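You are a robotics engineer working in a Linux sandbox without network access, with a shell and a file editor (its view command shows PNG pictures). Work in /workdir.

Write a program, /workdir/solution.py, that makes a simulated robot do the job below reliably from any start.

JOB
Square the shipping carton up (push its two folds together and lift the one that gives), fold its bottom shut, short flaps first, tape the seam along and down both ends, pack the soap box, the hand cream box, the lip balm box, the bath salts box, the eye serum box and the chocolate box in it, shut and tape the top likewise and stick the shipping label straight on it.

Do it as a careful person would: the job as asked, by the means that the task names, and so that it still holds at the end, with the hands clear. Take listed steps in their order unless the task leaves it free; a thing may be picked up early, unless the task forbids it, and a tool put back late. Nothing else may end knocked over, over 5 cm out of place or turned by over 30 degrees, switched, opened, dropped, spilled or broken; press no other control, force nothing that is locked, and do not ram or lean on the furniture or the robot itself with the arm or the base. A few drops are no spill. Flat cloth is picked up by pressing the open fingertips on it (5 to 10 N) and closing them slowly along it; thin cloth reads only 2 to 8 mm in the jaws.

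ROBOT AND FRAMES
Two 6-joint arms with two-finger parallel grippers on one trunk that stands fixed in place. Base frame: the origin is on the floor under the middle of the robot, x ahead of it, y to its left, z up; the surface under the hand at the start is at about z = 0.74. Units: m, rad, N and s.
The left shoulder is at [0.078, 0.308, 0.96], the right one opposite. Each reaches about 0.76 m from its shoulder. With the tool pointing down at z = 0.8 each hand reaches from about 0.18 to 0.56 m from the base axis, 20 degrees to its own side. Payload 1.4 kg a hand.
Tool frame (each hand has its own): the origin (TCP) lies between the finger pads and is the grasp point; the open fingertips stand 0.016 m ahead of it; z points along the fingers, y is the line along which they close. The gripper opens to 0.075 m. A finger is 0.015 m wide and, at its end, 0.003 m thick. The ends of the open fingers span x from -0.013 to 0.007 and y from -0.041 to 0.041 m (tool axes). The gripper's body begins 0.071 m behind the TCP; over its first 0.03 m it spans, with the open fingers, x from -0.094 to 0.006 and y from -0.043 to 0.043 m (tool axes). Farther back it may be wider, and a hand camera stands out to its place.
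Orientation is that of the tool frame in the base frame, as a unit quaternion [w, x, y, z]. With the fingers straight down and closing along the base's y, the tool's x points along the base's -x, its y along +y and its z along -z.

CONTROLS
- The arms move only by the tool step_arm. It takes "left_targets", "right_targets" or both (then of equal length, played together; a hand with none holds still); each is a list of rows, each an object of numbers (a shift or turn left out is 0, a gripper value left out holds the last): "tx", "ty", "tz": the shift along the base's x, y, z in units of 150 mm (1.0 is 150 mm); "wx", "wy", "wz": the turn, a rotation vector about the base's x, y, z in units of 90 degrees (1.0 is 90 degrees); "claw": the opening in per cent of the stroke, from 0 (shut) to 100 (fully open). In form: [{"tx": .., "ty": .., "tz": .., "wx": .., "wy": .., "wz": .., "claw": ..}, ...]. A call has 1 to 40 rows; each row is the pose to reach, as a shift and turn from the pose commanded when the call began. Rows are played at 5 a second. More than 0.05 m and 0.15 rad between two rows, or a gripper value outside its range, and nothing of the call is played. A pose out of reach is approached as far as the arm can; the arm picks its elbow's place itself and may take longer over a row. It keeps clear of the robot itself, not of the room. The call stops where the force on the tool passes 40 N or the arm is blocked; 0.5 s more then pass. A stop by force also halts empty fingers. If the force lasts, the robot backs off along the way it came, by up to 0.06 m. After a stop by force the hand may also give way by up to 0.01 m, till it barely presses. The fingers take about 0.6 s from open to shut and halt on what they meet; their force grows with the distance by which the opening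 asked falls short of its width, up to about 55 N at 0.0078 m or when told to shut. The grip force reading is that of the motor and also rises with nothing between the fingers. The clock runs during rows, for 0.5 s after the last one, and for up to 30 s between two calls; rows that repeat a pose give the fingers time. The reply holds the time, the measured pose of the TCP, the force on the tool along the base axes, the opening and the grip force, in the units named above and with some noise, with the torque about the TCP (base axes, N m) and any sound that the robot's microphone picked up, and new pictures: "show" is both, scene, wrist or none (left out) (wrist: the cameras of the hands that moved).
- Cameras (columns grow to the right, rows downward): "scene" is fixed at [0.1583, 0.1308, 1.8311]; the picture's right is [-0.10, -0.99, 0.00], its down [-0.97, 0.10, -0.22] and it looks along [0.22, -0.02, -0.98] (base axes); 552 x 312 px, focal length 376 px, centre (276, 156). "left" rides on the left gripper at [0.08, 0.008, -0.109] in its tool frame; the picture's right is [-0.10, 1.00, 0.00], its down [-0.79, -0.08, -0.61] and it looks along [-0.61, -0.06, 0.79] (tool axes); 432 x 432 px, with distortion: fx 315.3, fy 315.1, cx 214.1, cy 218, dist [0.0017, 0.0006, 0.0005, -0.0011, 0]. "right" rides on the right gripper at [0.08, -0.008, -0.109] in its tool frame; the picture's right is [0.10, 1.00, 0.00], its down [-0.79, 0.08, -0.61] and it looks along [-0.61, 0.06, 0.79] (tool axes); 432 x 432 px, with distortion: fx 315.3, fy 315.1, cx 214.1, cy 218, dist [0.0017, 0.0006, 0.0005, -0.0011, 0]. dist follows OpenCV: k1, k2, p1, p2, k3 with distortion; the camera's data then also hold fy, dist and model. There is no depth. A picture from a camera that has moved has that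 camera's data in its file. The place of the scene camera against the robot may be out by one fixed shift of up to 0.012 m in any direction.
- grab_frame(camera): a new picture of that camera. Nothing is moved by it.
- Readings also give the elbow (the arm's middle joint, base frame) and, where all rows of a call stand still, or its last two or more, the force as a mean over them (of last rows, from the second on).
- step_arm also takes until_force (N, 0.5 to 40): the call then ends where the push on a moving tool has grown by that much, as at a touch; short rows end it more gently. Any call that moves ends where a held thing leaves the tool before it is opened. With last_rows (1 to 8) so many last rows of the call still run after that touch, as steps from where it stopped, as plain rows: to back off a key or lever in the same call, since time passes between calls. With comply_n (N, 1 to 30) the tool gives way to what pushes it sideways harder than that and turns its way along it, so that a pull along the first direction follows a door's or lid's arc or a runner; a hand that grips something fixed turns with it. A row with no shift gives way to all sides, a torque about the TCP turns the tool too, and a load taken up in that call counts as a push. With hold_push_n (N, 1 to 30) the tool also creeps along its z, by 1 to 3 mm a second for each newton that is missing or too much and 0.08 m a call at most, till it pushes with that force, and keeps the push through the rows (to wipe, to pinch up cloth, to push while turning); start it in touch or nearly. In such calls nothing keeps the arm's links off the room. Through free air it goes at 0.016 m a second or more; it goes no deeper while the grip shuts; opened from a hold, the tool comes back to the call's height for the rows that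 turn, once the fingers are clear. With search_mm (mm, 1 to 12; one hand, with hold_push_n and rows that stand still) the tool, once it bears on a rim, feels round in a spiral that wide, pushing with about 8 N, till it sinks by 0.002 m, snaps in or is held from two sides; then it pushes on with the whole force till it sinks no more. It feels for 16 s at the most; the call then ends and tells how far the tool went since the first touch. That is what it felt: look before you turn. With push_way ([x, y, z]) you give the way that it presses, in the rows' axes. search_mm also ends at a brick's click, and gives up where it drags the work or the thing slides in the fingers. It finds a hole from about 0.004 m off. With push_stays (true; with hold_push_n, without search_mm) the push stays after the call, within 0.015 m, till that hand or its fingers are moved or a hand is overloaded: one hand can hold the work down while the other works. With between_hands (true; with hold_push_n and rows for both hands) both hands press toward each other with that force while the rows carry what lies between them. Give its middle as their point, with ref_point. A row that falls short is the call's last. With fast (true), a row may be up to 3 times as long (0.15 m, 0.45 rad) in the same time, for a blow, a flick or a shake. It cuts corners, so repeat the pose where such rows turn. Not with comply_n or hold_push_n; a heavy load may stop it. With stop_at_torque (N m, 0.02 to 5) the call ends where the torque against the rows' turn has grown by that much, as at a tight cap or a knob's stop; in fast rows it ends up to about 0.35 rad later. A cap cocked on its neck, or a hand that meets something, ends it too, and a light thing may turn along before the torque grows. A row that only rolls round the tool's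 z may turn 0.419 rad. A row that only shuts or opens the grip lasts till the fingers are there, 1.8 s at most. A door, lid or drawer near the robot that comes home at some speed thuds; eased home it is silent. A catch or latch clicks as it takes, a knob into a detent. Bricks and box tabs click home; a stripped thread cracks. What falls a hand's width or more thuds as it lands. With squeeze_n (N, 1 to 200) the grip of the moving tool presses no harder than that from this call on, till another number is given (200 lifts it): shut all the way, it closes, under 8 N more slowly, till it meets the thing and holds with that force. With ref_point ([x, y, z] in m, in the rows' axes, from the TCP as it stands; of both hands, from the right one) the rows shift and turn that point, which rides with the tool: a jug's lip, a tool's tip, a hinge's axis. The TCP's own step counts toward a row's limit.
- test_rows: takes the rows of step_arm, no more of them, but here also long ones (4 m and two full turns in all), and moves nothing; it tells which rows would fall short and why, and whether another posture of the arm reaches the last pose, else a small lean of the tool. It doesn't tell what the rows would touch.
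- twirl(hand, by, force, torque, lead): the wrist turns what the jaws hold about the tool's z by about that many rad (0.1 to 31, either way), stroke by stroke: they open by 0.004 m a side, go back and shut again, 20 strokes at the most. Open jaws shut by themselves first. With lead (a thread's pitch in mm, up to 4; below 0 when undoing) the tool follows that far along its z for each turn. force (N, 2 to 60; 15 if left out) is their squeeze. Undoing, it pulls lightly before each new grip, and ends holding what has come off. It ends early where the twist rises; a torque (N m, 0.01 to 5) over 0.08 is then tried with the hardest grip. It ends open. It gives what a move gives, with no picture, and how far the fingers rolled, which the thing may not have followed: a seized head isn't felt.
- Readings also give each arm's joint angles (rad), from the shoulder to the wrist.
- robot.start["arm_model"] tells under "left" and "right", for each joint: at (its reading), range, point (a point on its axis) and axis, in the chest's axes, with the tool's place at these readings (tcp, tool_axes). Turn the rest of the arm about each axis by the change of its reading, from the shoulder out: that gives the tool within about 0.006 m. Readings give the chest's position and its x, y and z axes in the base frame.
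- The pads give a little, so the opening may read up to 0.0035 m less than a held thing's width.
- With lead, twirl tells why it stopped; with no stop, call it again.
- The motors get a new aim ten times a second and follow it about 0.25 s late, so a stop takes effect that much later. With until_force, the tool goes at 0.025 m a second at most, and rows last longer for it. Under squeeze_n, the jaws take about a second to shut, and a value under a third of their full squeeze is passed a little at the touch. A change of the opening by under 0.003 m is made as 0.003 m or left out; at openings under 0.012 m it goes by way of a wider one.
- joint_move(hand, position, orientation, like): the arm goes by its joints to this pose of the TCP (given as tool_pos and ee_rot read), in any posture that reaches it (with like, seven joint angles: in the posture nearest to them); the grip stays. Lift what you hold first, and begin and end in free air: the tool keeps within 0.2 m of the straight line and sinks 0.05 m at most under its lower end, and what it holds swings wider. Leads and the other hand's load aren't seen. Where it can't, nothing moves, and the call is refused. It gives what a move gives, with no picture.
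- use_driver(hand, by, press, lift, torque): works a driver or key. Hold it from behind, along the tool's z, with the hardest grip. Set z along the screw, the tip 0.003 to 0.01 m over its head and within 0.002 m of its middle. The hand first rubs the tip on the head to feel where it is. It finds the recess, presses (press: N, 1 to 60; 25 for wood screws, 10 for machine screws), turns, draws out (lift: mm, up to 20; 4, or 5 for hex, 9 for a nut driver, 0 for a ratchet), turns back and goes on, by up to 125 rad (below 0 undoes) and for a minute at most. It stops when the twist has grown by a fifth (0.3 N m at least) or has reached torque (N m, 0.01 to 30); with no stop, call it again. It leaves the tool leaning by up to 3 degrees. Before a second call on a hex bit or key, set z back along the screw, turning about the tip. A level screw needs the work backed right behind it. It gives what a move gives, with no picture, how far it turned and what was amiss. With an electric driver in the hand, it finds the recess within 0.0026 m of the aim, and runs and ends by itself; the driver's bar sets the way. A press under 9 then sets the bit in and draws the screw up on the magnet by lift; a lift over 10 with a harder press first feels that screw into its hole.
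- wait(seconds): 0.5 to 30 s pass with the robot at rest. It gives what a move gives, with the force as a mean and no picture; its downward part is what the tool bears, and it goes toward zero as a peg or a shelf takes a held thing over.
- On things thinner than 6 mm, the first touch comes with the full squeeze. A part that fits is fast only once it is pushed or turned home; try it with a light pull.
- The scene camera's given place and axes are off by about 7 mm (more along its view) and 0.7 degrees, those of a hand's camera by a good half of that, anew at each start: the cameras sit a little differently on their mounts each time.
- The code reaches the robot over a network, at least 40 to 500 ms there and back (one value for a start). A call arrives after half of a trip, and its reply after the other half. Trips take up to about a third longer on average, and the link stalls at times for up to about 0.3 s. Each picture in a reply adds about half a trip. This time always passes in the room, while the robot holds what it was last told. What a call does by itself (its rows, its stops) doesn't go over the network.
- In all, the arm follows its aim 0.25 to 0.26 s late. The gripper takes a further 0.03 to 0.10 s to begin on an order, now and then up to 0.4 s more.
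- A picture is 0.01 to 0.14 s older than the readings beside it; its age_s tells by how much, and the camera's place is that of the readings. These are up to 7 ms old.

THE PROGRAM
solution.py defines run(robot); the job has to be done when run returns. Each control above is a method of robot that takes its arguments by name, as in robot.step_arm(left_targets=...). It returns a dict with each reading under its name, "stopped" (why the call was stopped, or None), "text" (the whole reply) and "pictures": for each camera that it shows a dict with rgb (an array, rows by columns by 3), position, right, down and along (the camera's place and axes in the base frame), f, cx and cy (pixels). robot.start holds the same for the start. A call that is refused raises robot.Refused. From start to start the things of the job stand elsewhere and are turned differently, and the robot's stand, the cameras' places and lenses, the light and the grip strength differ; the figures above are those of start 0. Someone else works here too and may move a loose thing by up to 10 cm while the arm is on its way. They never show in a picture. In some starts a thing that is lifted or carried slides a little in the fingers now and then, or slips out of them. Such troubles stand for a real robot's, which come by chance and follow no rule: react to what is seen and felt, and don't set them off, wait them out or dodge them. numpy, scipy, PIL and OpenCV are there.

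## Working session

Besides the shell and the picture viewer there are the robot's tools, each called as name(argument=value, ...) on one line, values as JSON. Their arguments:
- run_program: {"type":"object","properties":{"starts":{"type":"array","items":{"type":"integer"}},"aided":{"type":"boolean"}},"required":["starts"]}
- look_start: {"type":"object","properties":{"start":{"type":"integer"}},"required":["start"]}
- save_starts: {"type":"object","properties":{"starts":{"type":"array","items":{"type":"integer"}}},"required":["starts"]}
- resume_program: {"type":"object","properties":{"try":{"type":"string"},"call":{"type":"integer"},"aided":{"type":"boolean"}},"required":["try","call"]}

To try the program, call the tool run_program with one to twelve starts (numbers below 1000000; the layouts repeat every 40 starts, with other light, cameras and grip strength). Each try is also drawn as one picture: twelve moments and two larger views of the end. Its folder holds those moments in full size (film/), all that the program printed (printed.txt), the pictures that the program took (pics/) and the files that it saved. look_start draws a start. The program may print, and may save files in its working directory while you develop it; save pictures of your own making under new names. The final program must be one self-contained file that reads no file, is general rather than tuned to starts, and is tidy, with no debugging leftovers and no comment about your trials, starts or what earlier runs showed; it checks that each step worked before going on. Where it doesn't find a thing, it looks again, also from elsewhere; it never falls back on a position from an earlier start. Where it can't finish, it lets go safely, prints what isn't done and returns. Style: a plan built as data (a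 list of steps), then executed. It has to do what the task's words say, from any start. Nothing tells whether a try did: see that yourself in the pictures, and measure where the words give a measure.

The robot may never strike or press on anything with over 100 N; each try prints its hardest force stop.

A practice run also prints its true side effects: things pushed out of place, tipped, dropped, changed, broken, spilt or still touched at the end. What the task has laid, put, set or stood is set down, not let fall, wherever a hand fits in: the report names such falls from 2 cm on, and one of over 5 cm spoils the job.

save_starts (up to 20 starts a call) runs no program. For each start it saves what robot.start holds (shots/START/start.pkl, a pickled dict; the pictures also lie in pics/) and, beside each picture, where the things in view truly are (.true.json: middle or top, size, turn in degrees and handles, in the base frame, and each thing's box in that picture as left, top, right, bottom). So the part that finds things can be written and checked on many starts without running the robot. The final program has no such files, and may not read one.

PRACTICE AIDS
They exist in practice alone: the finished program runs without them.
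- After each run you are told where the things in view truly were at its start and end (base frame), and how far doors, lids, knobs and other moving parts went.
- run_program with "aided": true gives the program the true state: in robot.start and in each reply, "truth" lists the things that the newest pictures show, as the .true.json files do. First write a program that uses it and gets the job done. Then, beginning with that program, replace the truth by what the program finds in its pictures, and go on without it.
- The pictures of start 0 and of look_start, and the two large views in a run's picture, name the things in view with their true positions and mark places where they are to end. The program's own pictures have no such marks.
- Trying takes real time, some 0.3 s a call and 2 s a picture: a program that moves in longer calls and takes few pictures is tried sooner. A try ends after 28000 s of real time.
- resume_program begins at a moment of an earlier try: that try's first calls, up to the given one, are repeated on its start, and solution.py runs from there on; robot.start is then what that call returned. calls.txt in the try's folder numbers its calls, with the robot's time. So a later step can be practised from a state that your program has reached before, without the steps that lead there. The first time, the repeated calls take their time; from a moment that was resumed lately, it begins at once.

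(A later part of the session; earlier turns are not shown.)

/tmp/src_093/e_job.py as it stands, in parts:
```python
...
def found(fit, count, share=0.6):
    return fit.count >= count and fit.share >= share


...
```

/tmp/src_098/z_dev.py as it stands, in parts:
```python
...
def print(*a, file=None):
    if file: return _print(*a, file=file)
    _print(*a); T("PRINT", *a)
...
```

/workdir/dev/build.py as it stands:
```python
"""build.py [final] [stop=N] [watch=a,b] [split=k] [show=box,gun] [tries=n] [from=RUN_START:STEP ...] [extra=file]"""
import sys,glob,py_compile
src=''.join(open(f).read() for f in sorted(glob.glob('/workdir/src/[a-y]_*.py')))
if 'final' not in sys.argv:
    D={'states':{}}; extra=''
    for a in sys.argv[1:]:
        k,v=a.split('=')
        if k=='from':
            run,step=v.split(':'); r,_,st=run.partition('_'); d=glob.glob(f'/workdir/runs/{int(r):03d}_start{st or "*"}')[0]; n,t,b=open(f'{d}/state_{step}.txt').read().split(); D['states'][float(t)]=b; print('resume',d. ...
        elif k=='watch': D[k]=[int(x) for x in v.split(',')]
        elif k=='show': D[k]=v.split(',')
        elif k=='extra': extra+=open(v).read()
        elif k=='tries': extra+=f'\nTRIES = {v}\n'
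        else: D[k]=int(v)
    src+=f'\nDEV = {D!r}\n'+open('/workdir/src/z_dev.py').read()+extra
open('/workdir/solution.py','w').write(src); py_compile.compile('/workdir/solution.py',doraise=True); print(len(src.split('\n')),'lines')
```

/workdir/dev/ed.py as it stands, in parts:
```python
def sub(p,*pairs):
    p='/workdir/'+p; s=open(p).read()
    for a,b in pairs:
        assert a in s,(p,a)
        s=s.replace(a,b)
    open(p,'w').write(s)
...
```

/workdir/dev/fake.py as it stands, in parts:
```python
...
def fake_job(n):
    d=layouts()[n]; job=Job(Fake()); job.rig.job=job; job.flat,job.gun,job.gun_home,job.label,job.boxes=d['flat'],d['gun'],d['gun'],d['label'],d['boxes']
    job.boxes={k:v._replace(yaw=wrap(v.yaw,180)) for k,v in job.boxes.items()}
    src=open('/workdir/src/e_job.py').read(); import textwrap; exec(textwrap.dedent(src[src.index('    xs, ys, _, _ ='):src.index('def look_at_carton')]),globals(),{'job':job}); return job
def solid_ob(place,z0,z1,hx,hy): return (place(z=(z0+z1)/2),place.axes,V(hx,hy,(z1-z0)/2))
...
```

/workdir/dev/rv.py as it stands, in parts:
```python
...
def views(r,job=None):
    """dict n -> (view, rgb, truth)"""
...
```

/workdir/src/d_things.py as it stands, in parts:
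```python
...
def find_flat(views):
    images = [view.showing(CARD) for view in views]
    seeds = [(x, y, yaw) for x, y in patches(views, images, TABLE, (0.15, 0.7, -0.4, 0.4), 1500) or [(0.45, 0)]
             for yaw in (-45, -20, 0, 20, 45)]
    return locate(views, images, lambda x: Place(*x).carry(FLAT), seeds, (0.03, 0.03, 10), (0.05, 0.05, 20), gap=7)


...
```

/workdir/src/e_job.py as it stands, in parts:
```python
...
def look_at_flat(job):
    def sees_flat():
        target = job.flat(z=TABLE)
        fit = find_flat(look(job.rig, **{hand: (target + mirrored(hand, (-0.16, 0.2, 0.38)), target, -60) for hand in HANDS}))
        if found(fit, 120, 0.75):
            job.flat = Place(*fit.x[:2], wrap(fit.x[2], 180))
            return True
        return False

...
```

View /tmp/m.png

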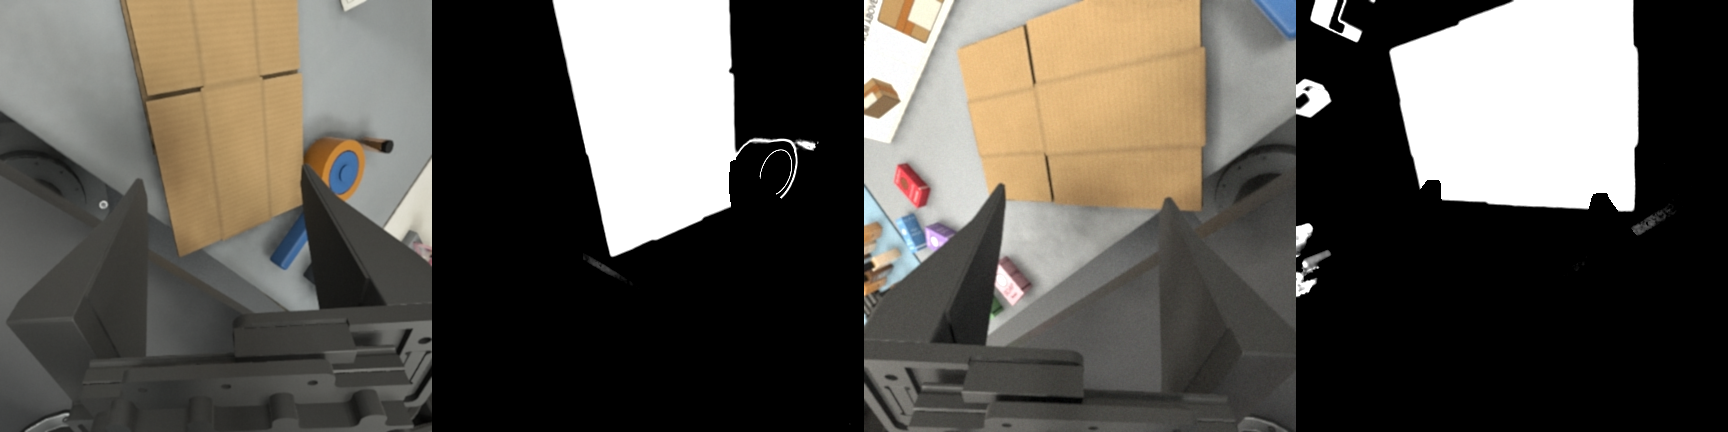

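```bash
cd /workdir && cat > /tmp/e.py <<'E'
exec(open('/workdir/dev/ed.py').read())
sub('/workdir/src/d_things.py',("(0.05, 0.05, 20), gap=7)","(0.05, 0.05, 20), gap=7, slack=4.5)"))
sub('/workdir/src/e_job.py',("found(fit, 120, 0.75)","found(fit, 120, 0.7)"))
E
python3 /tmp/e.py; cat > /tmp/a.py <<'E'
exec(open('/workdir/dev/rv.py').read())
for r,pairs in (('101_77',[(56,57),(62,63)]),('101_66',[(36,37),(42,43),(62,63),(72,73)]),('101_84',None),('101_58',None)):
    vs=views(r); ks=[k for k in vs if k>30 and k+1 in vs]
    for a,b in pairs or [(k,k+1) for k in ks]:
        f=find_flat([vs[a],vs[b]]); print(r,a,f.x.round(3),round(f.share,2),f.count)
E
python3 /tmp/a.py; grep -E "^====|PRINT" runs/101_start84/trace.txt runs/101_start58/trace.txt | cut -c1-120
```

```text
101_77 56 [  0.382   0.008 -37.319] 0.67 142
101_77 62 [  0.382   0.008 -37.207] 0.65 141
101_66 36 [  0.395   0.151 -28.246] 0.87 202
101_66 42 [  0.418   0.157 -15.328] 0.9 200
101_66 62 [  0.417   0.163 -15.707] 0.82 186
101_66 72 [0.427 0.163 0.18 ] 0.34 73
101_84 38 [  0.455   0.17  -28.655] 0.86 190
101_84 50 [ 0.449  0.159 -7.909] 0.12 24
101_84 59 [  0.522   0.139 -76.818] 0.45 88
101_58 37 [ 0.494  0.131 -5.547] 0.97 214
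101_58 49 [ 0.447  0.129 -7.912] 0.17 35
101_58 58 [  0.518   0.125 -77.162] 0.34 66
runs/101_start84/trace.txt:==== 0 calibrate the arms
runs/101_start84/trace.txt:==== 1 find the things
runs/101_start84/trace.txt:==== 2 clear the spot to work at
runs/101_start84/trace.txt:==== 3 bring the flat carton within easy reach
runs/101_start84/trace.txt:==== 4 square the carton up
runs/101_start84/trace.txt:==== 5 stand it bottom up
runs/101_start84/trace.txt:PRINT stopped 60 155
runs/101_start58/trace.txt:==== 0 calibrate the arms
runs/101_start58/trace.txt:==== 1 find the things
runs/101_start58/trace.txt:==== 2 clear the spot to work at
runs/101_start58/trace.txt:==== 3 bring the flat carton within easy reach
runs/101_start58/trace.txt:==== 4 square the carton up
runs/101_start58/trace.txt:==== 5 stand it bottom up
runs/101_start58/trace.txt:PRINT stopped 59 165Traceback (most recent call last):
  File "/tmp/e.py", line 2, in <module>
    sub('/workdir/src/d_things.py',("(0.05, 0.05, 20), gap=7)","(0.05, 0.05, 20), gap=7, slack=4.5)"))
    ~~~^^^^^^^^^^^^^^^^^^^^^^^^^^^^^^^^^^^^^^^^^^^^^^^^^^^^^^^^^^^^^^^^^^^^^^^^^^^^^^^^^^^^^^^^^^^^^^^
  File "<string>", line 2, in sub
FileNotFoundError: [Errno 2] No such file or directory: '/workdir//workdir/src/d_things.py'
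```

```bash
cd /workdir && sed -i 's#/workdir/src#src#' /tmp/e.py && python3 /tmp/e.py; python3 /tmp/a.py
```

```text
101_77 56 [  0.382   0.008 -37.312] 0.96 204
101_77 62 [  0.382   0.008 -37.253] 0.92 199
101_66 36 [  0.394   0.151 -28.258] 0.98 227
101_66 42 [  0.418   0.157 -15.479] 1.0 223
101_66 62 [  0.417   0.163 -15.799] 0.99 225
101_66 72 [0.427 0.163 0.191] 0.46 97
101_84 38 [  0.455   0.17  -28.637] 1.0 220
101_84 50 [ 0.448  0.16  -7.728] 0.24 48
101_84 59 [  0.522   0.139 -76.878] 0.52 100
101_58 37 [ 0.494  0.131 -5.546] 1.0 222
101_58 49 [ 0.447  0.129 -7.638] 0.25 50
101_58 58 [  0.518   0.125 -77.083] 0.52 100
```

```bash
cd /workdir && python3 dev/build.py show=box,gun,label && rm -rf /tmp/src_102 && cp -r src /tmp/src_102
```

```text
2283 lines
```

run_program(starts=[77,43,49,51,56,64,54,60,76,80,82,67], aided=true)

```text
start 77: the program ran to its end; ended at 1379 s after 533 calls; force stops 0; side effects: none; picture: runs/102_start77/film.png
truly, at the start (base frame, m): shipping carton middle [0.423, 0.064, 0.742], turned -127.0 degrees; soap box middle [0.257, 0.31, 0.754], turned -84.0 degrees; shipping carton inside top [0.39, 0.089, 0.818], turned -127.0 degrees; hand cream box middle [0.268, 0.421, 0.755], turned -94.0 degrees; lip balm box middle [0.478, 0.302, 0.752], turned -100.0 degrees; bath salts box middle [0.416, 0.409, 0.756], turned -54.0 degrees; eye serum box middle [0.495, 0.234, 0.756], turned -92.0 degrees; chocolate box middle [0.552, 0.391, 0.751], turned -81.0 degrees; shipping label middle [0.296, -0.41, 0.815], turned -88.0 degrees; shipping carton back bottom flap middle [0.264, -0.003, 0.751], turned to 0.0 degrees (shut 90.0, open 0.0); shipping carton back wall middle [0.332, -0.055, 0.751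], turned to 178.0 degrees (shut 90.0, open 0.0); shipping carton back top flap middle [0.401, -0.108, 0.751], turned to 0.0 degrees (shut 90.0, open 0.0); shipping carton front bottom flap middle [0.355, 0.116, 0.742], turned to 0.0 degrees (shut 90.0, open 0.0); shipping carton left bottom flap middle [0.379, 0.142, 0.748], turned to 0.0 degrees (shut 90.0, open 0.0); shipping carton left wall middle [0.445, 0.092, 0.748], turned to 2.0 degrees (shut 90.0, open 0.0); shipping carton front top flap middle [0.492, 0.011, 0.742], turned to 0.0 degrees (shut 90.0, open 0.0)
truly, at the end (base frame, m): shipping carton middle [0.482, 0.101, 0.79], turned -68.0 degrees; shipping label middle [0.411, 0.076, 0.84], turned 22.0 degrees; shipping carton left top flap middle [0.383, 0.141, 0.834], turned to 89.9 degrees (shut 90.0, open 0.0); shipping carton left wall middle [0.369, 0.177, 0.79], turned to 90.1 degrees (shut 90.0, open 0.0); shipping carton back top flap middle [0.375, 0.059, 0.838], turned to 90.2 degrees (shut 90.0, open 0.0); shipping carton back wall middle [0.339, 0.045, 0.79], turned to 89.9 degrees (shut 90.0, open 0.0); shipping carton front top flap middle [0.446, 0.087, 0.838], turned to 90.2 degrees (shut 90.0, open 0.0); label feeder middle [0.322, -0.409, 0.777], turned -88.0 degrees; blue tape gun middle [0.423, -0.226, 0.769], turned -6.0 degrees; shipping carton right top flap middle [0.438, 0.005, 0.834], turned to 89.9 degrees (shut 90.0, open 0.0); shipping carton back bottom flap middle [0.375, 0.059, 0.742], turned to 90.0 degrees (shut 90.0, open 0.0); shipping carton right wall middle [0.452, -0.031, 0.79], turned to 90.1 degrees (shut 90.0, open 0.0)
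truly, parts that move: shipping carton back bottom flap turns from 90 (shut) to 0 (open) degrees: 0 at the start, -19 to 90.3 on the way, 90 at the end; shipping carton back wall turns from 90 (shut) to 0 (open) degrees: 178 at the start, 45 to 178 on the way, 89.9 at the end; shipping carton back top flap turns from 90 (shut) to 0 (open) degrees: 0 at the start, -3.6 to 90.3 on the way, 90.2 at the end; shipping carton front bottom flap turns from 90 (shut) to 0 (open) degrees: 0 at the start, -1.5 to 90.3 on the way, 90 at the end; shipping carton left bottom flap turns from 90 (shut) to 0 (open) degrees: 0 at the start, 0 to 139.3 on the way, 89.7 at the end; shipping carton left wall turns from 90 (shut) to 0 (open) degrees: 2 at the start, 2 to 135 on the way, 90.1 at the end; shipping carton front top flap turns from 90 (shut) to 0 (open) degrees: 0 at the start, -0.2 to 90.4 on the way, 90.2 at the end; shipping carton right bottom flap turns from 90 (shut) to 0 (open) degrees: -0 at the start, -0 to 138.9 on the way, 89.7 at the end
pack the bath salts box: the bath salts box is not between the fingers
ok 533 1379

start 43: the program ran to its end; ended at 1632 s after 638 calls; force stops 4, the hardest at 40 N; side effects: none; picture: runs/102_start43/film.png
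truly, at the start (base frame, m): shipping carton middle [0.396, 0.053, 0.742], turned -84.0 degrees; soap box middle [0.41, 0.266, 0.754], turned -61.0 degrees; shipping carton inside top [0.354, 0.049, 0.818], turned -84.0 degrees; hand cream box middle [0.502, 0.447, 0.755], turned -102.0 degrees; lip balm box middle [0.519, 0.256, 0.752], turned -70.0 degrees; bath salts box middle [0.521, 0.366, 0.756], turned -86.0 degrees; eye serum box middle [0.65, 0.254, 0.756], turned -110.0 degrees; chocolate box middle [0.658, 0.361, 0.751], turned -69.0 degrees; shipping label middle [0.407, -0.466, 0.815], turned -96.0 degrees; shipping carton back bottom flap middle [0.327, -0.105, 0.751], turned to 0.0 degrees (shut 90.0, open 0.0); shipping carton front bottom flap middle [0.31, 0.044, 0.742], turned to 0.0 degrees (shut 90.0, open 0.0); shipping carton left bottom flap middle [0.31, 0.079, 0.748], turned to 0.0 degrees (shut 90.0, open 0.0); shipping carton back wall middle [0.413, -0.095, 0.751], turned to 178.0 degrees (shut 90.0, open 0.0); shipping carton left wall middle [0.392, 0.088, 0.748], turned to 2.0 degrees (shut 90.0, open 0.0); shipping carton back top flap middle [0.499, -0.086, 0.751], turned to 0.0 degrees (shut 90.0, open 0.0); shipping carton front top flap middle [0.482, 0.063, 0.742], turned to 0.0 degrees (shut 90.0, open 0.0)
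truly, at the end (base frame, m): shipping carton middle [0.519, 0.065, 0.79], turned -75.0 degrees; shipping label middle [0.443, 0.046, 0.84], turned 14.0 degrees; shipping carton left top flap middle [0.426, 0.117, 0.834], turned to 89.9 degrees (shut 90.0, open 0.0); shipping carton left wall middle [0.417, 0.153, 0.79], turned to 89.7 degrees (shut 90.0, open 0.0); shipping carton back top flap middle [0.408, 0.035, 0.838], turned to 90.1 degrees (shut 90.0, open 0.0); shipping carton back wall middle [0.371, 0.025, 0.79], turned to 90.3 degrees (shut 90.0, open 0.0); shipping carton front top flap middle [0.482, 0.055, 0.838], turned to 90.2 degrees (shut 90.0, open 0.0); shipping carton right top flap middle [0.464, -0.026, 0.834], turned to 89.9 degrees (shut 90.0, open 0.0); shipping carton right wall middle [0.473, -0.063, 0.79], turned to 89.7 degrees (shut 90.0, open 0.0)
truly, parts that move: shipping carton back bottom flap turns from 90 (shut) to 0 (open) degrees: 0 at the start, -19.7 to 90.3 on the way, 90 at the end; shipping carton front bottom flap turns from 90 (shut) to 0 (open) degrees: 0 at the start, 0 to 90.3 on the way, 90 at the end; shipping carton left bottom flap turns from 90 (shut) to 0 (open) degrees: 0 at the start, 0 to 137 on the way, 89.7 at the end; shipping carton back wall turns from 90 (shut) to 0 (open) degrees: 178 at the start, 45 to 178 on the way, 90.3 at the end; shipping carton left wall turns from 90 (shut) to 0 (open) degrees: 2 at the start, 2 to 135 on the way, 89.7 at the end; shipping carton back top flap turns from 90 (shut) to 0 (open) degrees: 0 at the start, -1.9 to 90.3 on the way, 90.1 at the end; shipping carton front top flap turns from 90 (shut) to 0 (open) degrees: 0 at the start, 0 to 90.3 on the way, 90.2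 at the end; shipping carton right bottom flap turns from 90 (shut) to 0 (open) degrees: -0 at the start, -0 to 138.6 on the way, 89.7 at the end
calibrate the arms: the fingertips do not stand out in the pictures
clear the spot to work at: the soap box is not between the fingers
tape the bottom from one end: the tape does not hold the flaps shut
turn the carton round: the move was stopped: stopped in row 13 (left hand): the force on the tool passed its limit at 40 N (the readings are from after the stop); the commanded pose is now the measured one
turn the carton round: the move was stopped: stopped in row 10 (left hand): the force on the tool passed its limit at 40 N (the readings are from after the stop); the commanded pose is now the measured one
turn the carton round: the move was stopped: stopped in row 11 (left hand): the force on the tool passed its limit at 40 N (the readings are from after the stop); the commanded pose is now the measured one
turn the carton round: the move was stopped: stopped in row 11 (left hand): the force on the tool passed its limit at 40 N (the readings are from after the stop); the commanded pose is now the measured one
ok 638 1632

start 49: the program ran to its end; ended at 1343 s after 522 calls; force stops 0; side effects: none; picture: runs/102_start49/film.png
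truly, at the start (base frame, m): shipping carton middle [0.511, 0.144, 0.742], turned -108.0 degrees; soap box middle [0.365, 0.255, 0.754], turned -113.0 degrees; shipping carton inside top [0.471, 0.157, 0.818], turned -108.0 degrees; hand cream box middle [0.364, 0.359, 0.755], turned -95.0 degrees; lip balm box middle [0.507, 0.331, 0.752], turned -73.0 degrees; bath salts box middle [0.497, 0.405, 0.756], turned -79.0 degrees; eye serum box middle [0.658, 0.323, 0.756], turned -75.0 degrees; chocolate box middle [0.659, 0.44, 0.751], turned -115.0 degrees; shipping label middle [0.531, -0.424, 0.815], turned -87.0 degrees; shipping carton back bottom flap middle [0.382, 0.029, 0.751], turned to 0.0 degrees (shut 90.0, open 0.0); shipping carton left bottom flap middle [0.443, 0.203, 0.748], turned to 0.0 degrees (shut 90.0, open 0.0); shipping carton front bottom flap middle [0.429, 0.171, 0.742], turned to 0.0 degrees (shut 90.0, open 0.0); shipping carton back wall middle [0.464, 0.002, 0.751], turned to 178.0 degrees (shut 90.0, open 0.0); shipping carton left wall middle [0.522, 0.177, 0.748], turned to 2.0 degrees (shut 90.0, open 0.0); shipping carton back top flap middle [0.546, -0.025, 0.751], turned to 0.0 degrees (shut 90.0, open 0.0); blue tape gun middle [0.483, -0.216, 0.769], turned 6.0 degrees
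truly, at the end (base frame, m): shipping carton middle [0.492, 0.11, 0.79], turned -66.0 degrees; shipping label middle [0.426, 0.08, 0.84], turned 23.0 degrees; shipping carton left top flap middle [0.392, 0.146, 0.834], turned to 89.9 degrees (shut 90.0, open 0.0); shipping carton left wall middle [0.376, 0.181, 0.79], turned to 89.9 degrees (shut 90.0, open 0.0); shipping carton back top flap middle [0.386, 0.063, 0.838], turned to 90.2 degrees (shut 90.0, open 0.0); shipping carton back wall middle [0.351, 0.047, 0.79], turned to 90.1 degrees (shut 90.0, open 0.0); shipping carton front top flap middle [0.457, 0.094, 0.838], turned to 90.2 degrees (shut 90.0, open 0.0); shipping carton back bottom flap middle [0.386, 0.063, 0.742], turned to 90.0 degrees (shut 90.0, open 0.0); shipping carton right top flap middle [0.452, 0.011, 0.834], turned to 89.9 degrees (shut 90.0, open 0.0); blue tape gun middle [0.479, -0.219, 0.769], turned 5.0 degrees; shipping carton right wall middle [0.467, -0.024, 0.79], turned to 89.9 degrees (shut 90.0, open 0.0)
truly, parts that move: shipping carton back bottom flap turns from 90 (shut) to 0 (open) degrees: 0 at the start, -18.6 to 90.3 on the way, 90 at the end; shipping carton left bottom flap turns from 90 (shut) to 0 (open) degrees: 0 at the start, 0 to 136.5 on the way, 89.7 at the end; shipping carton front bottom flap turns from 90 (shut) to 0 (open) degrees: 0 at the start, 0 to 90.3 on the way, 90 at the end; shipping carton back wall turns from 90 (shut) to 0 (open) degrees: 178 at the start, 45 to 178 on the way, 90.1 at the end; shipping carton left wall turns from 90 (shut) to 0 (open) degrees: 2 at the start, 2 to 135 on the way, 89.9 at the end; shipping carton back top flap turns from 90 (shut) to 0 (open) degrees: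 0 at the start, -2.7 to 90.3 on the way, 90.2 at the end; shipping carton right bottom flap turns from 90 (shut) to 0 (open) degrees: -0 at the start, -0 to 139.2 on the way, 89.7 at the end; shipping carton left top flap turns from 90 (shut) to 0 (open) degrees: 0 at the start, -112.3 to 135.2 on the way, 89.9 at the end
clear the spot to work at: the soap box is not between the fingers
square the carton up: that did not work
ok 522 1343

start 51: the program ran to its end; ended at 1317 s after 550 calls; force stops 0; side effects: none; picture: runs/102_start51/film.png
truly, at the start (base frame, m): shipping carton middle [0.395, 0.098, 0.742], turned -91.0 degrees; soap box middle [0.293, 0.296, 0.754], turned -63.0 degrees; shipping carton inside top [0.352, 0.098, 0.818], turned -91.0 degrees; hand cream box middle [0.27, 0.397, 0.755], turned -118.0 degrees; lip balm box middle [0.411, 0.273, 0.752], turned -86.0 degrees; bath salts box middle [0.413, 0.391, 0.756], turned -115.0 degrees; eye serum box middle [0.532, 0.319, 0.756], turned -77.0 degrees; chocolate box middle [0.522, 0.398, 0.751], turned -74.0 degrees; shipping label middle [0.395, -0.417, 0.815], turned -99.0 degrees; shipping carton back bottom flap middle [0.307, -0.051, 0.751], turned to 0.0 degrees (shut 90.0, open 0.0); shipping carton front bottom flap middle [0.308, 0.099, 0.742], turned to 0.0 degrees (shut 90.0, open 0.0); shipping carton back wall middle [0.393, -0.052, 0.751], turned to 178.0 degrees (shut 90.0, open 0.0); shipping carton left bottom flap middle [0.312, 0.134, 0.748], turned to 0.0 degrees (shut 90.0, open 0.0); shipping carton left wall middle [0.395, 0.133, 0.748], turned to 2.0 degrees (shut 90.0, open 0.0); shipping carton back top flap middle [0.479, -0.053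, 0.751], turned to 0.0 degrees (shut 90.0, open 0.0); shipping carton front top flap middle [0.481, 0.097, 0.742], turned to 0.0 degrees (shut 90.0, open 0.0)
truly, at the end (base frame, m): shipping carton middle [0.505, 0.058, 0.79], turned -76.0 degrees; shipping label middle [0.435, 0.044, 0.84], turned 14.0 degrees; shipping carton left top flap middle [0.412, 0.111, 0.834], turned to 89.9 degrees (shut 90.0, open 0.0); shipping carton left wall middle [0.403, 0.148, 0.79], turned to 90.0 degrees (shut 90.0, open 0.0); shipping carton back top flap middle [0.393, 0.03, 0.838], turned to 90.1 degrees (shut 90.0, open 0.0); blue tape gun middle [0.387, -0.26, 0.769], turned 2.0 degrees; shipping carton back wall middle [0.356, 0.021, 0.79], turned to 90.0 degrees (shut 90.0, open 0.0); shipping carton right top flap middle [0.449, -0.032, 0.834], turned to 89.9 degrees (shut 90.0, open 0.0); shipping carton front top flap middle [0.468, 0.049, 0.838], turned to 90.2 degrees (shut 90.0, open 0.0); shipping carton right wall middle [0.458, -0.069, 0.79], turned to 90.0 degrees (shut 90.0, open 0.0); label feeder middle [0.421, -0.421, 0.777], turned -99.0 degrees
truly, parts that move: shipping carton back bottom flap turns from 90 (shut) to 0 (open) degrees: 0 at the start, -19.5 to 90.3 on the way, 90 at the end; shipping carton front bottom flap turns from 90 (shut) to 0 (open) degrees: 0 at the start, 0 to 90.3 on the way, 90 at the end; shipping carton back wall turns from 90 (shut) to 0 (open) degrees: 178 at the start, 45 to 178 on the way, 90 at the end; shipping carton left bottom flap turns from 90 (shut) to 0 (open) degrees: 0 at the start, 0 to 139.7 on the way, 89.7 at the end; shipping carton left wall turns from 90 (shut) to 0 (open) degrees: 2 at the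 start, 2 to 135 on the way, 90 at the end; shipping carton back top flap turns from 90 (shut) to 0 (open) degrees: 0 at the start, -1.4 to 90.4 on the way, 90.1 at the end; shipping carton front top flap turns from 90 (shut) to 0 (open) degrees: 0 at the start, 0 to 90.3 on the way, 90.2 at the end; shipping carton right bottom flap turns from 90 (shut) to 0 (open) degrees: -0 at the start, -0 to 138.7 on the way, 89.7 at the end
pack the lip balm box: that did not work
pack the lip balm box: that did not work
pack the lip balm box: that did not work
ok 550 1317

start 56: the program ran to its end; ended at 1544 s after 591 calls; force stops 0; side effects: none; picture: runs/102_start56/film.png
truly, at the start (base frame, m): shipping carton middle [0.421, 0.138, 0.742], turned -81.0 degrees; soap box middle [0.26, 0.311, 0.754], turned -99.0 degrees; shipping carton inside top [0.38, 0.131, 0.818], turned -81.0 degrees; hand cream box middle [0.263, 0.383, 0.755], turned -91.0 degrees; lip balm box middle [0.467, 0.311, 0.752], turned -68.0 degrees; bath salts box middle [0.424, 0.41, 0.756], turned -76.0 degrees; eye serum box middle [0.58, 0.314, 0.756], turned -70.0 degrees; chocolate box middle [0.541, 0.452, 0.751], turned -104.0 degrees; shipping label middle [0.385, -0.411, 0.815], turned -93.0 degrees; shipping carton back bottom flap middle [0.36, -0.024, 0.751], turned to 0.0 degrees (shut 90.0, open 0.0); shipping carton front bottom flap middle [0.336, 0.124, 0.742], turned to 0.0 degrees (shut 90.0, open 0.0); shipping carton left bottom flap middle [0.334, 0.159, 0.748], turned to 0.0 degrees (shut 90.0, open 0.0); shipping carton back wall middle [0.445, -0.01, 0.751], turned to 178.0 degrees (shut 90.0, open 0.0); shipping carton left wall middle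 [0.415, 0.173, 0.748], turned to 2.0 degrees (shut 90.0, open 0.0); shipping carton back top flap middle [0.53, 0.004, 0.751], turned to 0.0 degrees (shut 90.0, open 0.0); blue tape gun middle [0.384, -0.224, 0.769], turned 11.0 degrees
truly, at the end (base frame, m): shipping carton middle [0.481, 0.082, 0.79], turned -81.0 degrees; shipping label middle [0.41, 0.07, 0.84], turned 10.0 degrees; shipping carton left top flap middle [0.393, 0.142, 0.834], turned to 89.9 degrees (shut 90.0, open 0.0); shipping carton back top flap middle [0.367, 0.063, 0.838], turned to 90.0 degrees (shut 90.0, open 0.0); shipping carton left wall middle [0.387, 0.18, 0.79], turned to 89.9 degrees (shut 90.0, open 0.0); shipping carton back wall middle [0.33, 0.057, 0.79], turned to 90.1 degrees (shut 90.0, open 0.0); blue tape gun middle [0.381, -0.229, 0.769], turned 10.0 degrees; shipping carton front top flap middle [0.444, 0.076, 0.838], turned to 90.2 degrees (shut 90.0, open 0.0); shipping carton right top flap middle [0.417, -0.003, 0.834], turned to 89.9 degrees (shut 90.0, open 0.0); shipping carton right wall middle [0.423, -0.041, 0.79], turned to 89.9 degrees (shut 90.0, open 0.0); label feeder middle [0.411, -0.412, 0.777], turned -93.0 degrees
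truly, parts that move: shipping carton back bottom flap turns from 90 (shut) to 0 (open) degrees: 0 at the start, -17.4 to 90.4 on the way, 90 at the end; shipping carton front bottom flap turns from 90 (shut) to 0 (open) degrees: 0 at the start, 0 to 90.4 on the way, 90 at the end; shipping carton left bottom flap turns from 90 (shut) to 0 (open) degrees: 0 at the start, -0.1 to 139.5 on the way, 89.7 at the end; shipping carton back wall turns from 90 (shut) to 0 (open) degrees: 178 at the start, 45 to 178 on the way, 90.1 at the end; shipping carton left wall turns from 90 (shut) to 0 (open) degrees: 2 at the start, 2 to 135 on the way, 89.9 at the end; shipping carton back top flap turns from 90 (shut) to 0 (open) degrees: 0 at the start, -0.9 to 90.3 on the way, 90 at the end; shipping carton right bottom flap turns from 90 (shut) to 0 (open) degrees: -0 at the start, -0 to 139.2 on the way, 89.7 at the end; shipping carton left top flap turns from 90 (shut) to 0 (open) degrees: 0 at the start, -110.1 to 135.3 on the way, 89.9 at the end
pack the lip balm box: that did not work
pack the bath salts box: the move was stopped: stopped in row 5 (left hand): the held thing left the tool; the commanded pose is now the measured one
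ok 591 1544

start 64: the program ran to its end; ended at 1094 s after 442 calls; force stops 0; side effects: none; picture: runs/102_start64/film.png
truly, at the start (base frame, m): soap box middle [0.268, 0.345, 0.754], turned -103.0 degrees; shipping carton inside top [0.406, 0.147, 0.818], turned -127.0 degrees; hand cream box middle [0.268, 0.435, 0.755], turned -78.0 degrees; lip balm box middle [0.39, 0.38, 0.752], turned -104.0 degrees; bath salts box middle [0.42, 0.486, 0.756], turned -77.0 degrees; eye serum box middle [0.545, 0.405, 0.756], turned -80.0 degrees; chocolate box middle [0.535, 0.502, 0.751], turned -80.0 degrees; shipping label middle [0.365, -0.361, 0.815], turned -94.0 degrees; shipping carton back bottom flap middle [0.28, 0.054, 0.751], turned to 0.0 degrees (shut 90.0, open 0.0); shipping carton back wall middle [0.348, 0.002, 0.751], turned to 178.0 degrees (shut 90.0, open 0.0); shipping carton back top flap middle [0.417, -0.051, 0.751], turned to 0.0 degrees (shut 90.0, open 0.0); shipping carton front bottom flap middle [0.37, 0.173, 0.742], turned to 0.0 degrees (shut 90.0, open 0.0); blue tape gun middle [0.392, -0.204, 0.769], turned -4.0 degrees; shipping carton left bottom flap middle [0.395, 0.199, 0.748], turned to 0.0 degrees (shut 90.0, open 0.0); shipping carton left wall middle [0.46, 0.149, 0.748], turned to 2.0 degrees (shut 90.0, open 0.0); shipping carton front top flap middle [0.508, 0.069, 0.742], turned to 0.0 degrees (shut 90.0, open 0.0)
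truly, at the end (base frame, m): shipping carton middle [0.328, 0.086, 0.79], turned 92.0 degrees; soap box middle [0.444, 0.149, 0.761], turned -172.0 degrees; shipping carton inside top [0.405, 0.089, 0.748], turned 92.0 degrees; hand cream box middle [0.443, 0.047, 0.762], turned -177.0 degrees; lip balm box middle [0.449, 0.099, 0.789], turned -176.0 degrees; bath salts box middle [0.38, 0.051, 0.763], turned -177.0 degrees; eye serum box middle [0.364, 0.146, 0.763], turned 161.0 degrees; chocolate box middle [0.535, 0.502, 0.751], turned -80.0 degrees; shipping label middle [0.365, -0.361, 0.815], turned -94.0 degrees; shipping carton front top flap middle [0.327, 0.086, 0.876], turned to -1.5 degrees (shut 90.0, open 0.0); shipping carton right top flap middle [0.397, 0.239, 0.85], turned to -64.7 degrees (shut 90.0, open 0.0); shipping carton right wall middle [0.4, 0.204, 0.79], turned to 87.4 degrees (shut 90.0, open 0.0); shipping carton left top flap middle [0.413, -0.054, 0.85], turned to -65.6 degrees (shut 90.0, open 0.0); label feeder middle [0.391, -0.363, 0.777], turned -94.0 degrees; shipping carton back top flap middle [0.482, 0.099, 0.876], turned to -1.4 degrees (shut 90.0, open 0.0); shipping carton right bottom flap middle [0.403, 0.166, 0.745], turned to 89.7 degrees (shut 90.0, open 0.0)
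truly, parts that move: shipping carton back bottom flap turns from 90 (shut) to 0 (open) degrees: 0 at the start, -18.8 to 90.3 on the way, 90 at the end; shipping carton back wall turns from 90 (shut) to 0 (open) degrees: 178 at the start, 45 to 178 on the way, 92.6 at the end; shipping carton back top flap turns from 90 (shut) to 0 (open) degrees: 0 at the start, -4.5 to 1.2 on the way, -1.4 at the end; shipping carton front bottom flap turns from 90 (shut) to 0 (open) degrees: 0 at the start, 0 to 90.3 on the way, 90 at the end; shipping carton left bottom flap turns from 90 (shut) to 0 (open) degrees: 0 at the start, 0 to 139.4 on the way, 89.7 at the end; shipping carton left wall turns from 90 (shut) to 0 (open) degrees: 2 at the start, 2 to 135 on the way, 87.4 at the end; shipping carton front top flap turns from 90 (shut) to 0 (open) degrees: 0 at the start, -1.7 to 5.5 on the way, -1.5 at the end; shipping carton right bottom flap turns from 90 (shut) to 0 (open) degrees: -0 at the start, -0 to 135.8 on the way, 89.7 at the end
tape the bottom from one end: the move was stopped: stopped in row 8 (right hand): the arm was blocked; the commanded pose is now the measured one
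pack the eye serum box: the move was stopped: stopped in row 11 (left hand): the arm was blocked; the commanded pose is now the measured one
pack the eye serum box: that did not work
pack the eye serum box: the eye serum box is not between the fingers
pack the eye serum box: the eye serum box is not between the fingers
pack the eye serum box: the eye serum box is not between the fingers
FAILED pack the eye serum box

start 54: the program ran to its end; ended at 869 s after 357 calls; force stops 0; side effects: none; picture: runs/102_start54/film.png
truly, at the start (base frame, m): shipping carton middle [0.435, 0.158, 0.742], turned -123.0 degrees; soap box middle [0.27, 0.349, 0.754], turned -84.0 degrees; shipping carton inside top [0.4, 0.181, 0.818], turned -123.0 degrees; hand cream box middle [0.306, 0.45, 0.755], turned -65.0 degrees; lip balm box middle [0.427, 0.354, 0.752], turned -106.0 degrees; bath salts box middle [0.426, 0.428, 0.756], turned -88.0 degrees; eye serum box middle [0.526, 0.35, 0.756], turned -95.0 degrees; chocolate box middle [0.445, 0.534, 0.751], turned -95.0 degrees; shipping label middle [0.351, -0.355, 0.815], turned -90.0 degrees; shipping carton right bottom flap middle [0.265, 0.048, 0.744], turned to -0.0 degrees (shut 90.0, open 0.0); shipping carton back bottom flap middle [0.281, 0.08, 0.751], turned to 0.0 degrees (shut 90.0, open 0.0); shipping carton back wall middle [0.353, 0.032, 0.751], turned to 178.0 degrees (shut 90.0, open 0.0); shipping carton back top flap middle [0.425, -0.015, 0.751], turned to 0.0 degrees (shut 90.0, open 0.0); shipping carton left bottom flap middle [0.386, 0.232, 0.748], turned to 0.0 degrees (shut 90.0, open 0.0); shipping carton front bottom flap middle [0.363, 0.205, 0.742], turned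 to 0.0 degrees (shut 90.0, open 0.0); shipping carton left wall middle [0.455, 0.187, 0.748], turned to 2.0 degrees (shut 90.0, open 0.0)
truly, at the end (base frame, m): shipping carton middle [0.344, 0.081, 0.79], turned 94.0 degrees; soap box middle [0.446, 0.137, 0.761], turned -177.0 degrees; shipping carton inside top [0.421, 0.086, 0.748], turned 94.0 degrees; hand cream box middle [0.453, 0.043, 0.762], turned -176.0 degrees; lip balm box middle [0.477, 0.1, 0.787], turned -176.0 degrees; bath salts box middle [0.426, 0.428, 0.756], turned -88.0 degrees; eye serum box middle [0.526, 0.35, 0.756], turned -95.0 degrees; chocolate box middle [0.445, 0.534, 0.751], turned -95.0 degrees; shipping label middle [0.351, -0.355, 0.815], turned -90.0 degrees; shipping carton front top flap middle [0.345, 0.081, 0.876], turned to 1.2 degrees (shut 90.0, open 0.0); shipping carton right top flap middle [0.409, 0.235, 0.852], turned to -63.0 degrees (shut 90.0, open 0.0); shipping carton right wall middle [0.413, 0.201, 0.79], turned to 87.4 degrees (shut 90.0, open 0.0); label feeder middle [0.377, -0.355, 0.777], turned -90.0 degrees; shipping carton left top flap middle [0.432, -0.057, 0.85], turned to -65.6 degrees (shut 90.0, open 0.0); shipping carton back top flap middle [0.498, 0.098, 0.876], turned to -1.5 degrees (shut 90.0, open 0.0); shipping carton right bottom flap middle [0.417, 0.163, 0.745], turned to 89.7 degrees (shut 90.0, open 0.0)
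truly, parts that move: shipping carton right bottom flap turns from 90 (shut) to 0 (open) degrees: -0 at the start, -0 to 138.6 on the way, 89.7 at the end; shipping carton back bottom flap turns from 90 (shut) to 0 (open) degrees: 0 at the start, -19.9 to 90.3 on the way, 90 at the end; shipping carton back wall turns from 90 (shut) to 0 (open) degrees: 178 at the start, 45 to 178 on the way, 92.6 at the end; shipping carton back top flap turns from 90 (shut) to 0 (open) degrees: 0 at the start, -1.8 to 1.1 on the way, -1.5 at the end; shipping carton left bottom flap turns from 90 (shut) to 0 (open) degrees: 0 at the start, 0 to 139 on the way, 89.7 at the end; shipping carton front bottom flap turns from 90 (shut) to 0 (open) degrees: 0 at the start, 0 to 90.3 on the way, 90 at the end; shipping carton left wall turns from 90 (shut) to 0 (open) degrees: 2 at the start, 2 to 135 on the way, 87.4 at the end; shipping carton right wall turns from 90 (shut) to 0 (open) degrees: 2 at the start, 2 to 135 on the way, 87.4 at the end
pack the lip balm box: the lip balm box sits askew in the fingers
pack the lip balm box: that did not work
pack the lip balm box: the lip balm box is not between the fingers
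pack the lip balm box: the move was stopped: stopped in row 3 (left hand): the held thing left the tool; the commanded pose is now the measured one
pack the lip balm box: the lip balm box is not between the fingers
FAILED pack the lip balm box

start 60: the program ran to its end; ended at 1238 s after 498 calls; force stops 0; side effects: none; picture: runs/102_start60/film.png
truly, at the start (base frame, m): shipping carton middle [0.318, 0.065, 0.742], turned -72.0 degrees; soap box middle [0.282, 0.264, 0.754], turned -70.0 degrees; shipping carton inside top [0.278, 0.052, 0.818], turned -72.0 degrees; hand cream box middle [0.277, 0.354, 0.755], turned -76.0 degrees; lip balm box middle [0.384, 0.268, 0.752], turned -95.0 degrees; bath salts box middle [0.4, 0.352, 0.756], turned -86.0 degrees; eye serum box middle [0.517, 0.264, 0.756], turned -73.0 degrees; chocolate box middle [0.504, 0.382, 0.751], turned -114.0 degrees; shipping label middle [0.312, -0.482, 0.815], turned -91.0 degrees; shipping carton back bottom flap middle [0.282, -0.104, 0.751], turned to 0.0 degrees (shut 90.0, open 0.0); shipping carton back wall middle [0.364, -0.078, 0.751], turned to 178.0 degrees (shut 90.0, open 0.0); shipping carton front bottom flap middle [0.236, 0.038, 0.742], turned to 0.0 degrees (shut 90.0, open 0.0); shipping carton left bottom flap middle [0.229, 0.073, 0.748], turned to 0.0 degrees (shut 90.0, open 0.0); shipping carton left wall middle [0.308, 0.098, 0.748], turned to 2.0 degrees (shut 90.0, open 0.0); shipping carton back top flap middle [0.446, -0.052, 0.751], turned to 0.0 degrees (shut 90.0, open 0.0); shipping carton front top flap middle [0.401, 0.091, 0.742], turned to 0.0 degrees (shut 90.0, open 0.0)
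truly, at the end (base frame, m): shipping carton middle [0.481, 0.066, 0.79], turned -68.0 degrees; shipping label middle [0.413, 0.04, 0.84], turned 22.0 degrees; shipping carton left top flap middle [0.382, 0.105, 0.834], turned to 89.9 degrees (shut 90.0, open 0.0); shipping carton left wall middle [0.367, 0.14, 0.79], turned to 90.0 degrees (shut 90.0, open 0.0); shipping carton back top flap middle [0.374, 0.022, 0.838], turned to 90.1 degrees (shut 90.0, open 0.0); shipping carton back wall middle [0.338, 0.008, 0.79], turned to 90.0 degrees (shut 90.0, open 0.0); blue tape gun middle [0.41, -0.287, 0.769], turned 6.0 degrees; shipping carton front top flap middle [0.446, 0.051, 0.838], turned to 90.2 degrees (shut 90.0, open 0.0); shipping carton right top flap middle [0.438, -0.031, 0.834], turned to 89.9 degrees (shut 90.0, open 0.0); label feeder middle [0.338, -0.482, 0.777], turned -91.0 degrees; shipping carton right wall middle [0.452, -0.067, 0.79], turned to 90.0 degrees (shut 90.0, open 0.0)
truly, parts that move: shipping carton back bottom flap turns from 90 (shut) to 0 (open) degrees: 0 at the start, -20.5 to 90.3 on the way, 90 at the end; shipping carton back wall turns from 90 (shut) to 0 (open) degrees: 178 at the start, 45 to 178 on the way, 90 at the end; shipping carton front bottom flap turns from 90 (shut) to 0 (open) degrees: 0 at the start, 0 to 90.3 on the way, 90 at the end; shipping carton left bottom flap turns from 90 (shut) to 0 (open) degrees: 0 at the start, 0 to 139.6 on the way, 89.7 at the end; shipping carton left wall turns from 90 (shut) to 0 (open) degrees: 2 at the start, 2 to 135 on the way, 90 at the end; shipping carton back top flap turns from 90 (shut) to 0 (open) degrees: 0 at the start, -2.7 to 90.3 on the way, 90.1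 at the end; shipping carton front top flap turns from 90 (shut) to 0 (open) degrees: 0 at the start, -0.2 to 90.3 on the way, 90.2 at the end; shipping carton left top flap turns from 90 (shut) to 0 (open) degrees: 0 at the start, -105.5 to 135.2 on the way, 89.9 at the end
ok 498 1238

start 76: the program ran to its end; ended at 1149 s after 486 calls; force stops 0; side effects: none; picture: runs/102_start76/film.png
truly, at the start (base frame, m): shipping carton middle [0.405, 0.21, 0.742], turned -120.0 degrees; soap box middle [0.26, 0.433, 0.754], turned -80.0 degrees; shipping carton inside top [0.368, 0.231, 0.818], turned -120.0 degrees; hand cream box middle [0.25, 0.535, 0.755], turned -87.0 degrees; lip balm box middle [0.388, 0.446, 0.752], turned -66.0 degrees; bath salts box middle [0.377, 0.553, 0.756], turned -55.0 degrees; eye serum box middle [0.502, 0.381, 0.756], turned -103.0 degrees; chocolate box middle [0.503, 0.548, 0.751], turned -77.0 degrees; shipping label middle [0.252, -0.309, 0.815], turned -96.0 degrees; shipping carton right wall middle [0.311, 0.05, 0.744], turned to 2.0 degrees (shut 90.0, open 0.0); shipping carton back wall middle [0.329, 0.081, 0.751], turned to 178.0 degrees (shut 90.0, open 0.0); shipping carton right top flap middle [0.382, 0.009, 0.744], turned to -0.0 degrees (shut 90.0, open 0.0); shipping carton back bottom flap middle [0.255, 0.124, 0.751], turned to 0.0 degrees (shut 90.0, open 0.0); shipping carton back top flap middle [0.404, 0.037, 0.751], turned to 0.0 degrees (shut 90.0, open 0.0); flat cocoa foundation bottle middle [0.38, 0.76, 0.787], turned -99.0 degrees; blue tape gun middle [0.448, -0.159, 0.769], turned 0.0 degrees
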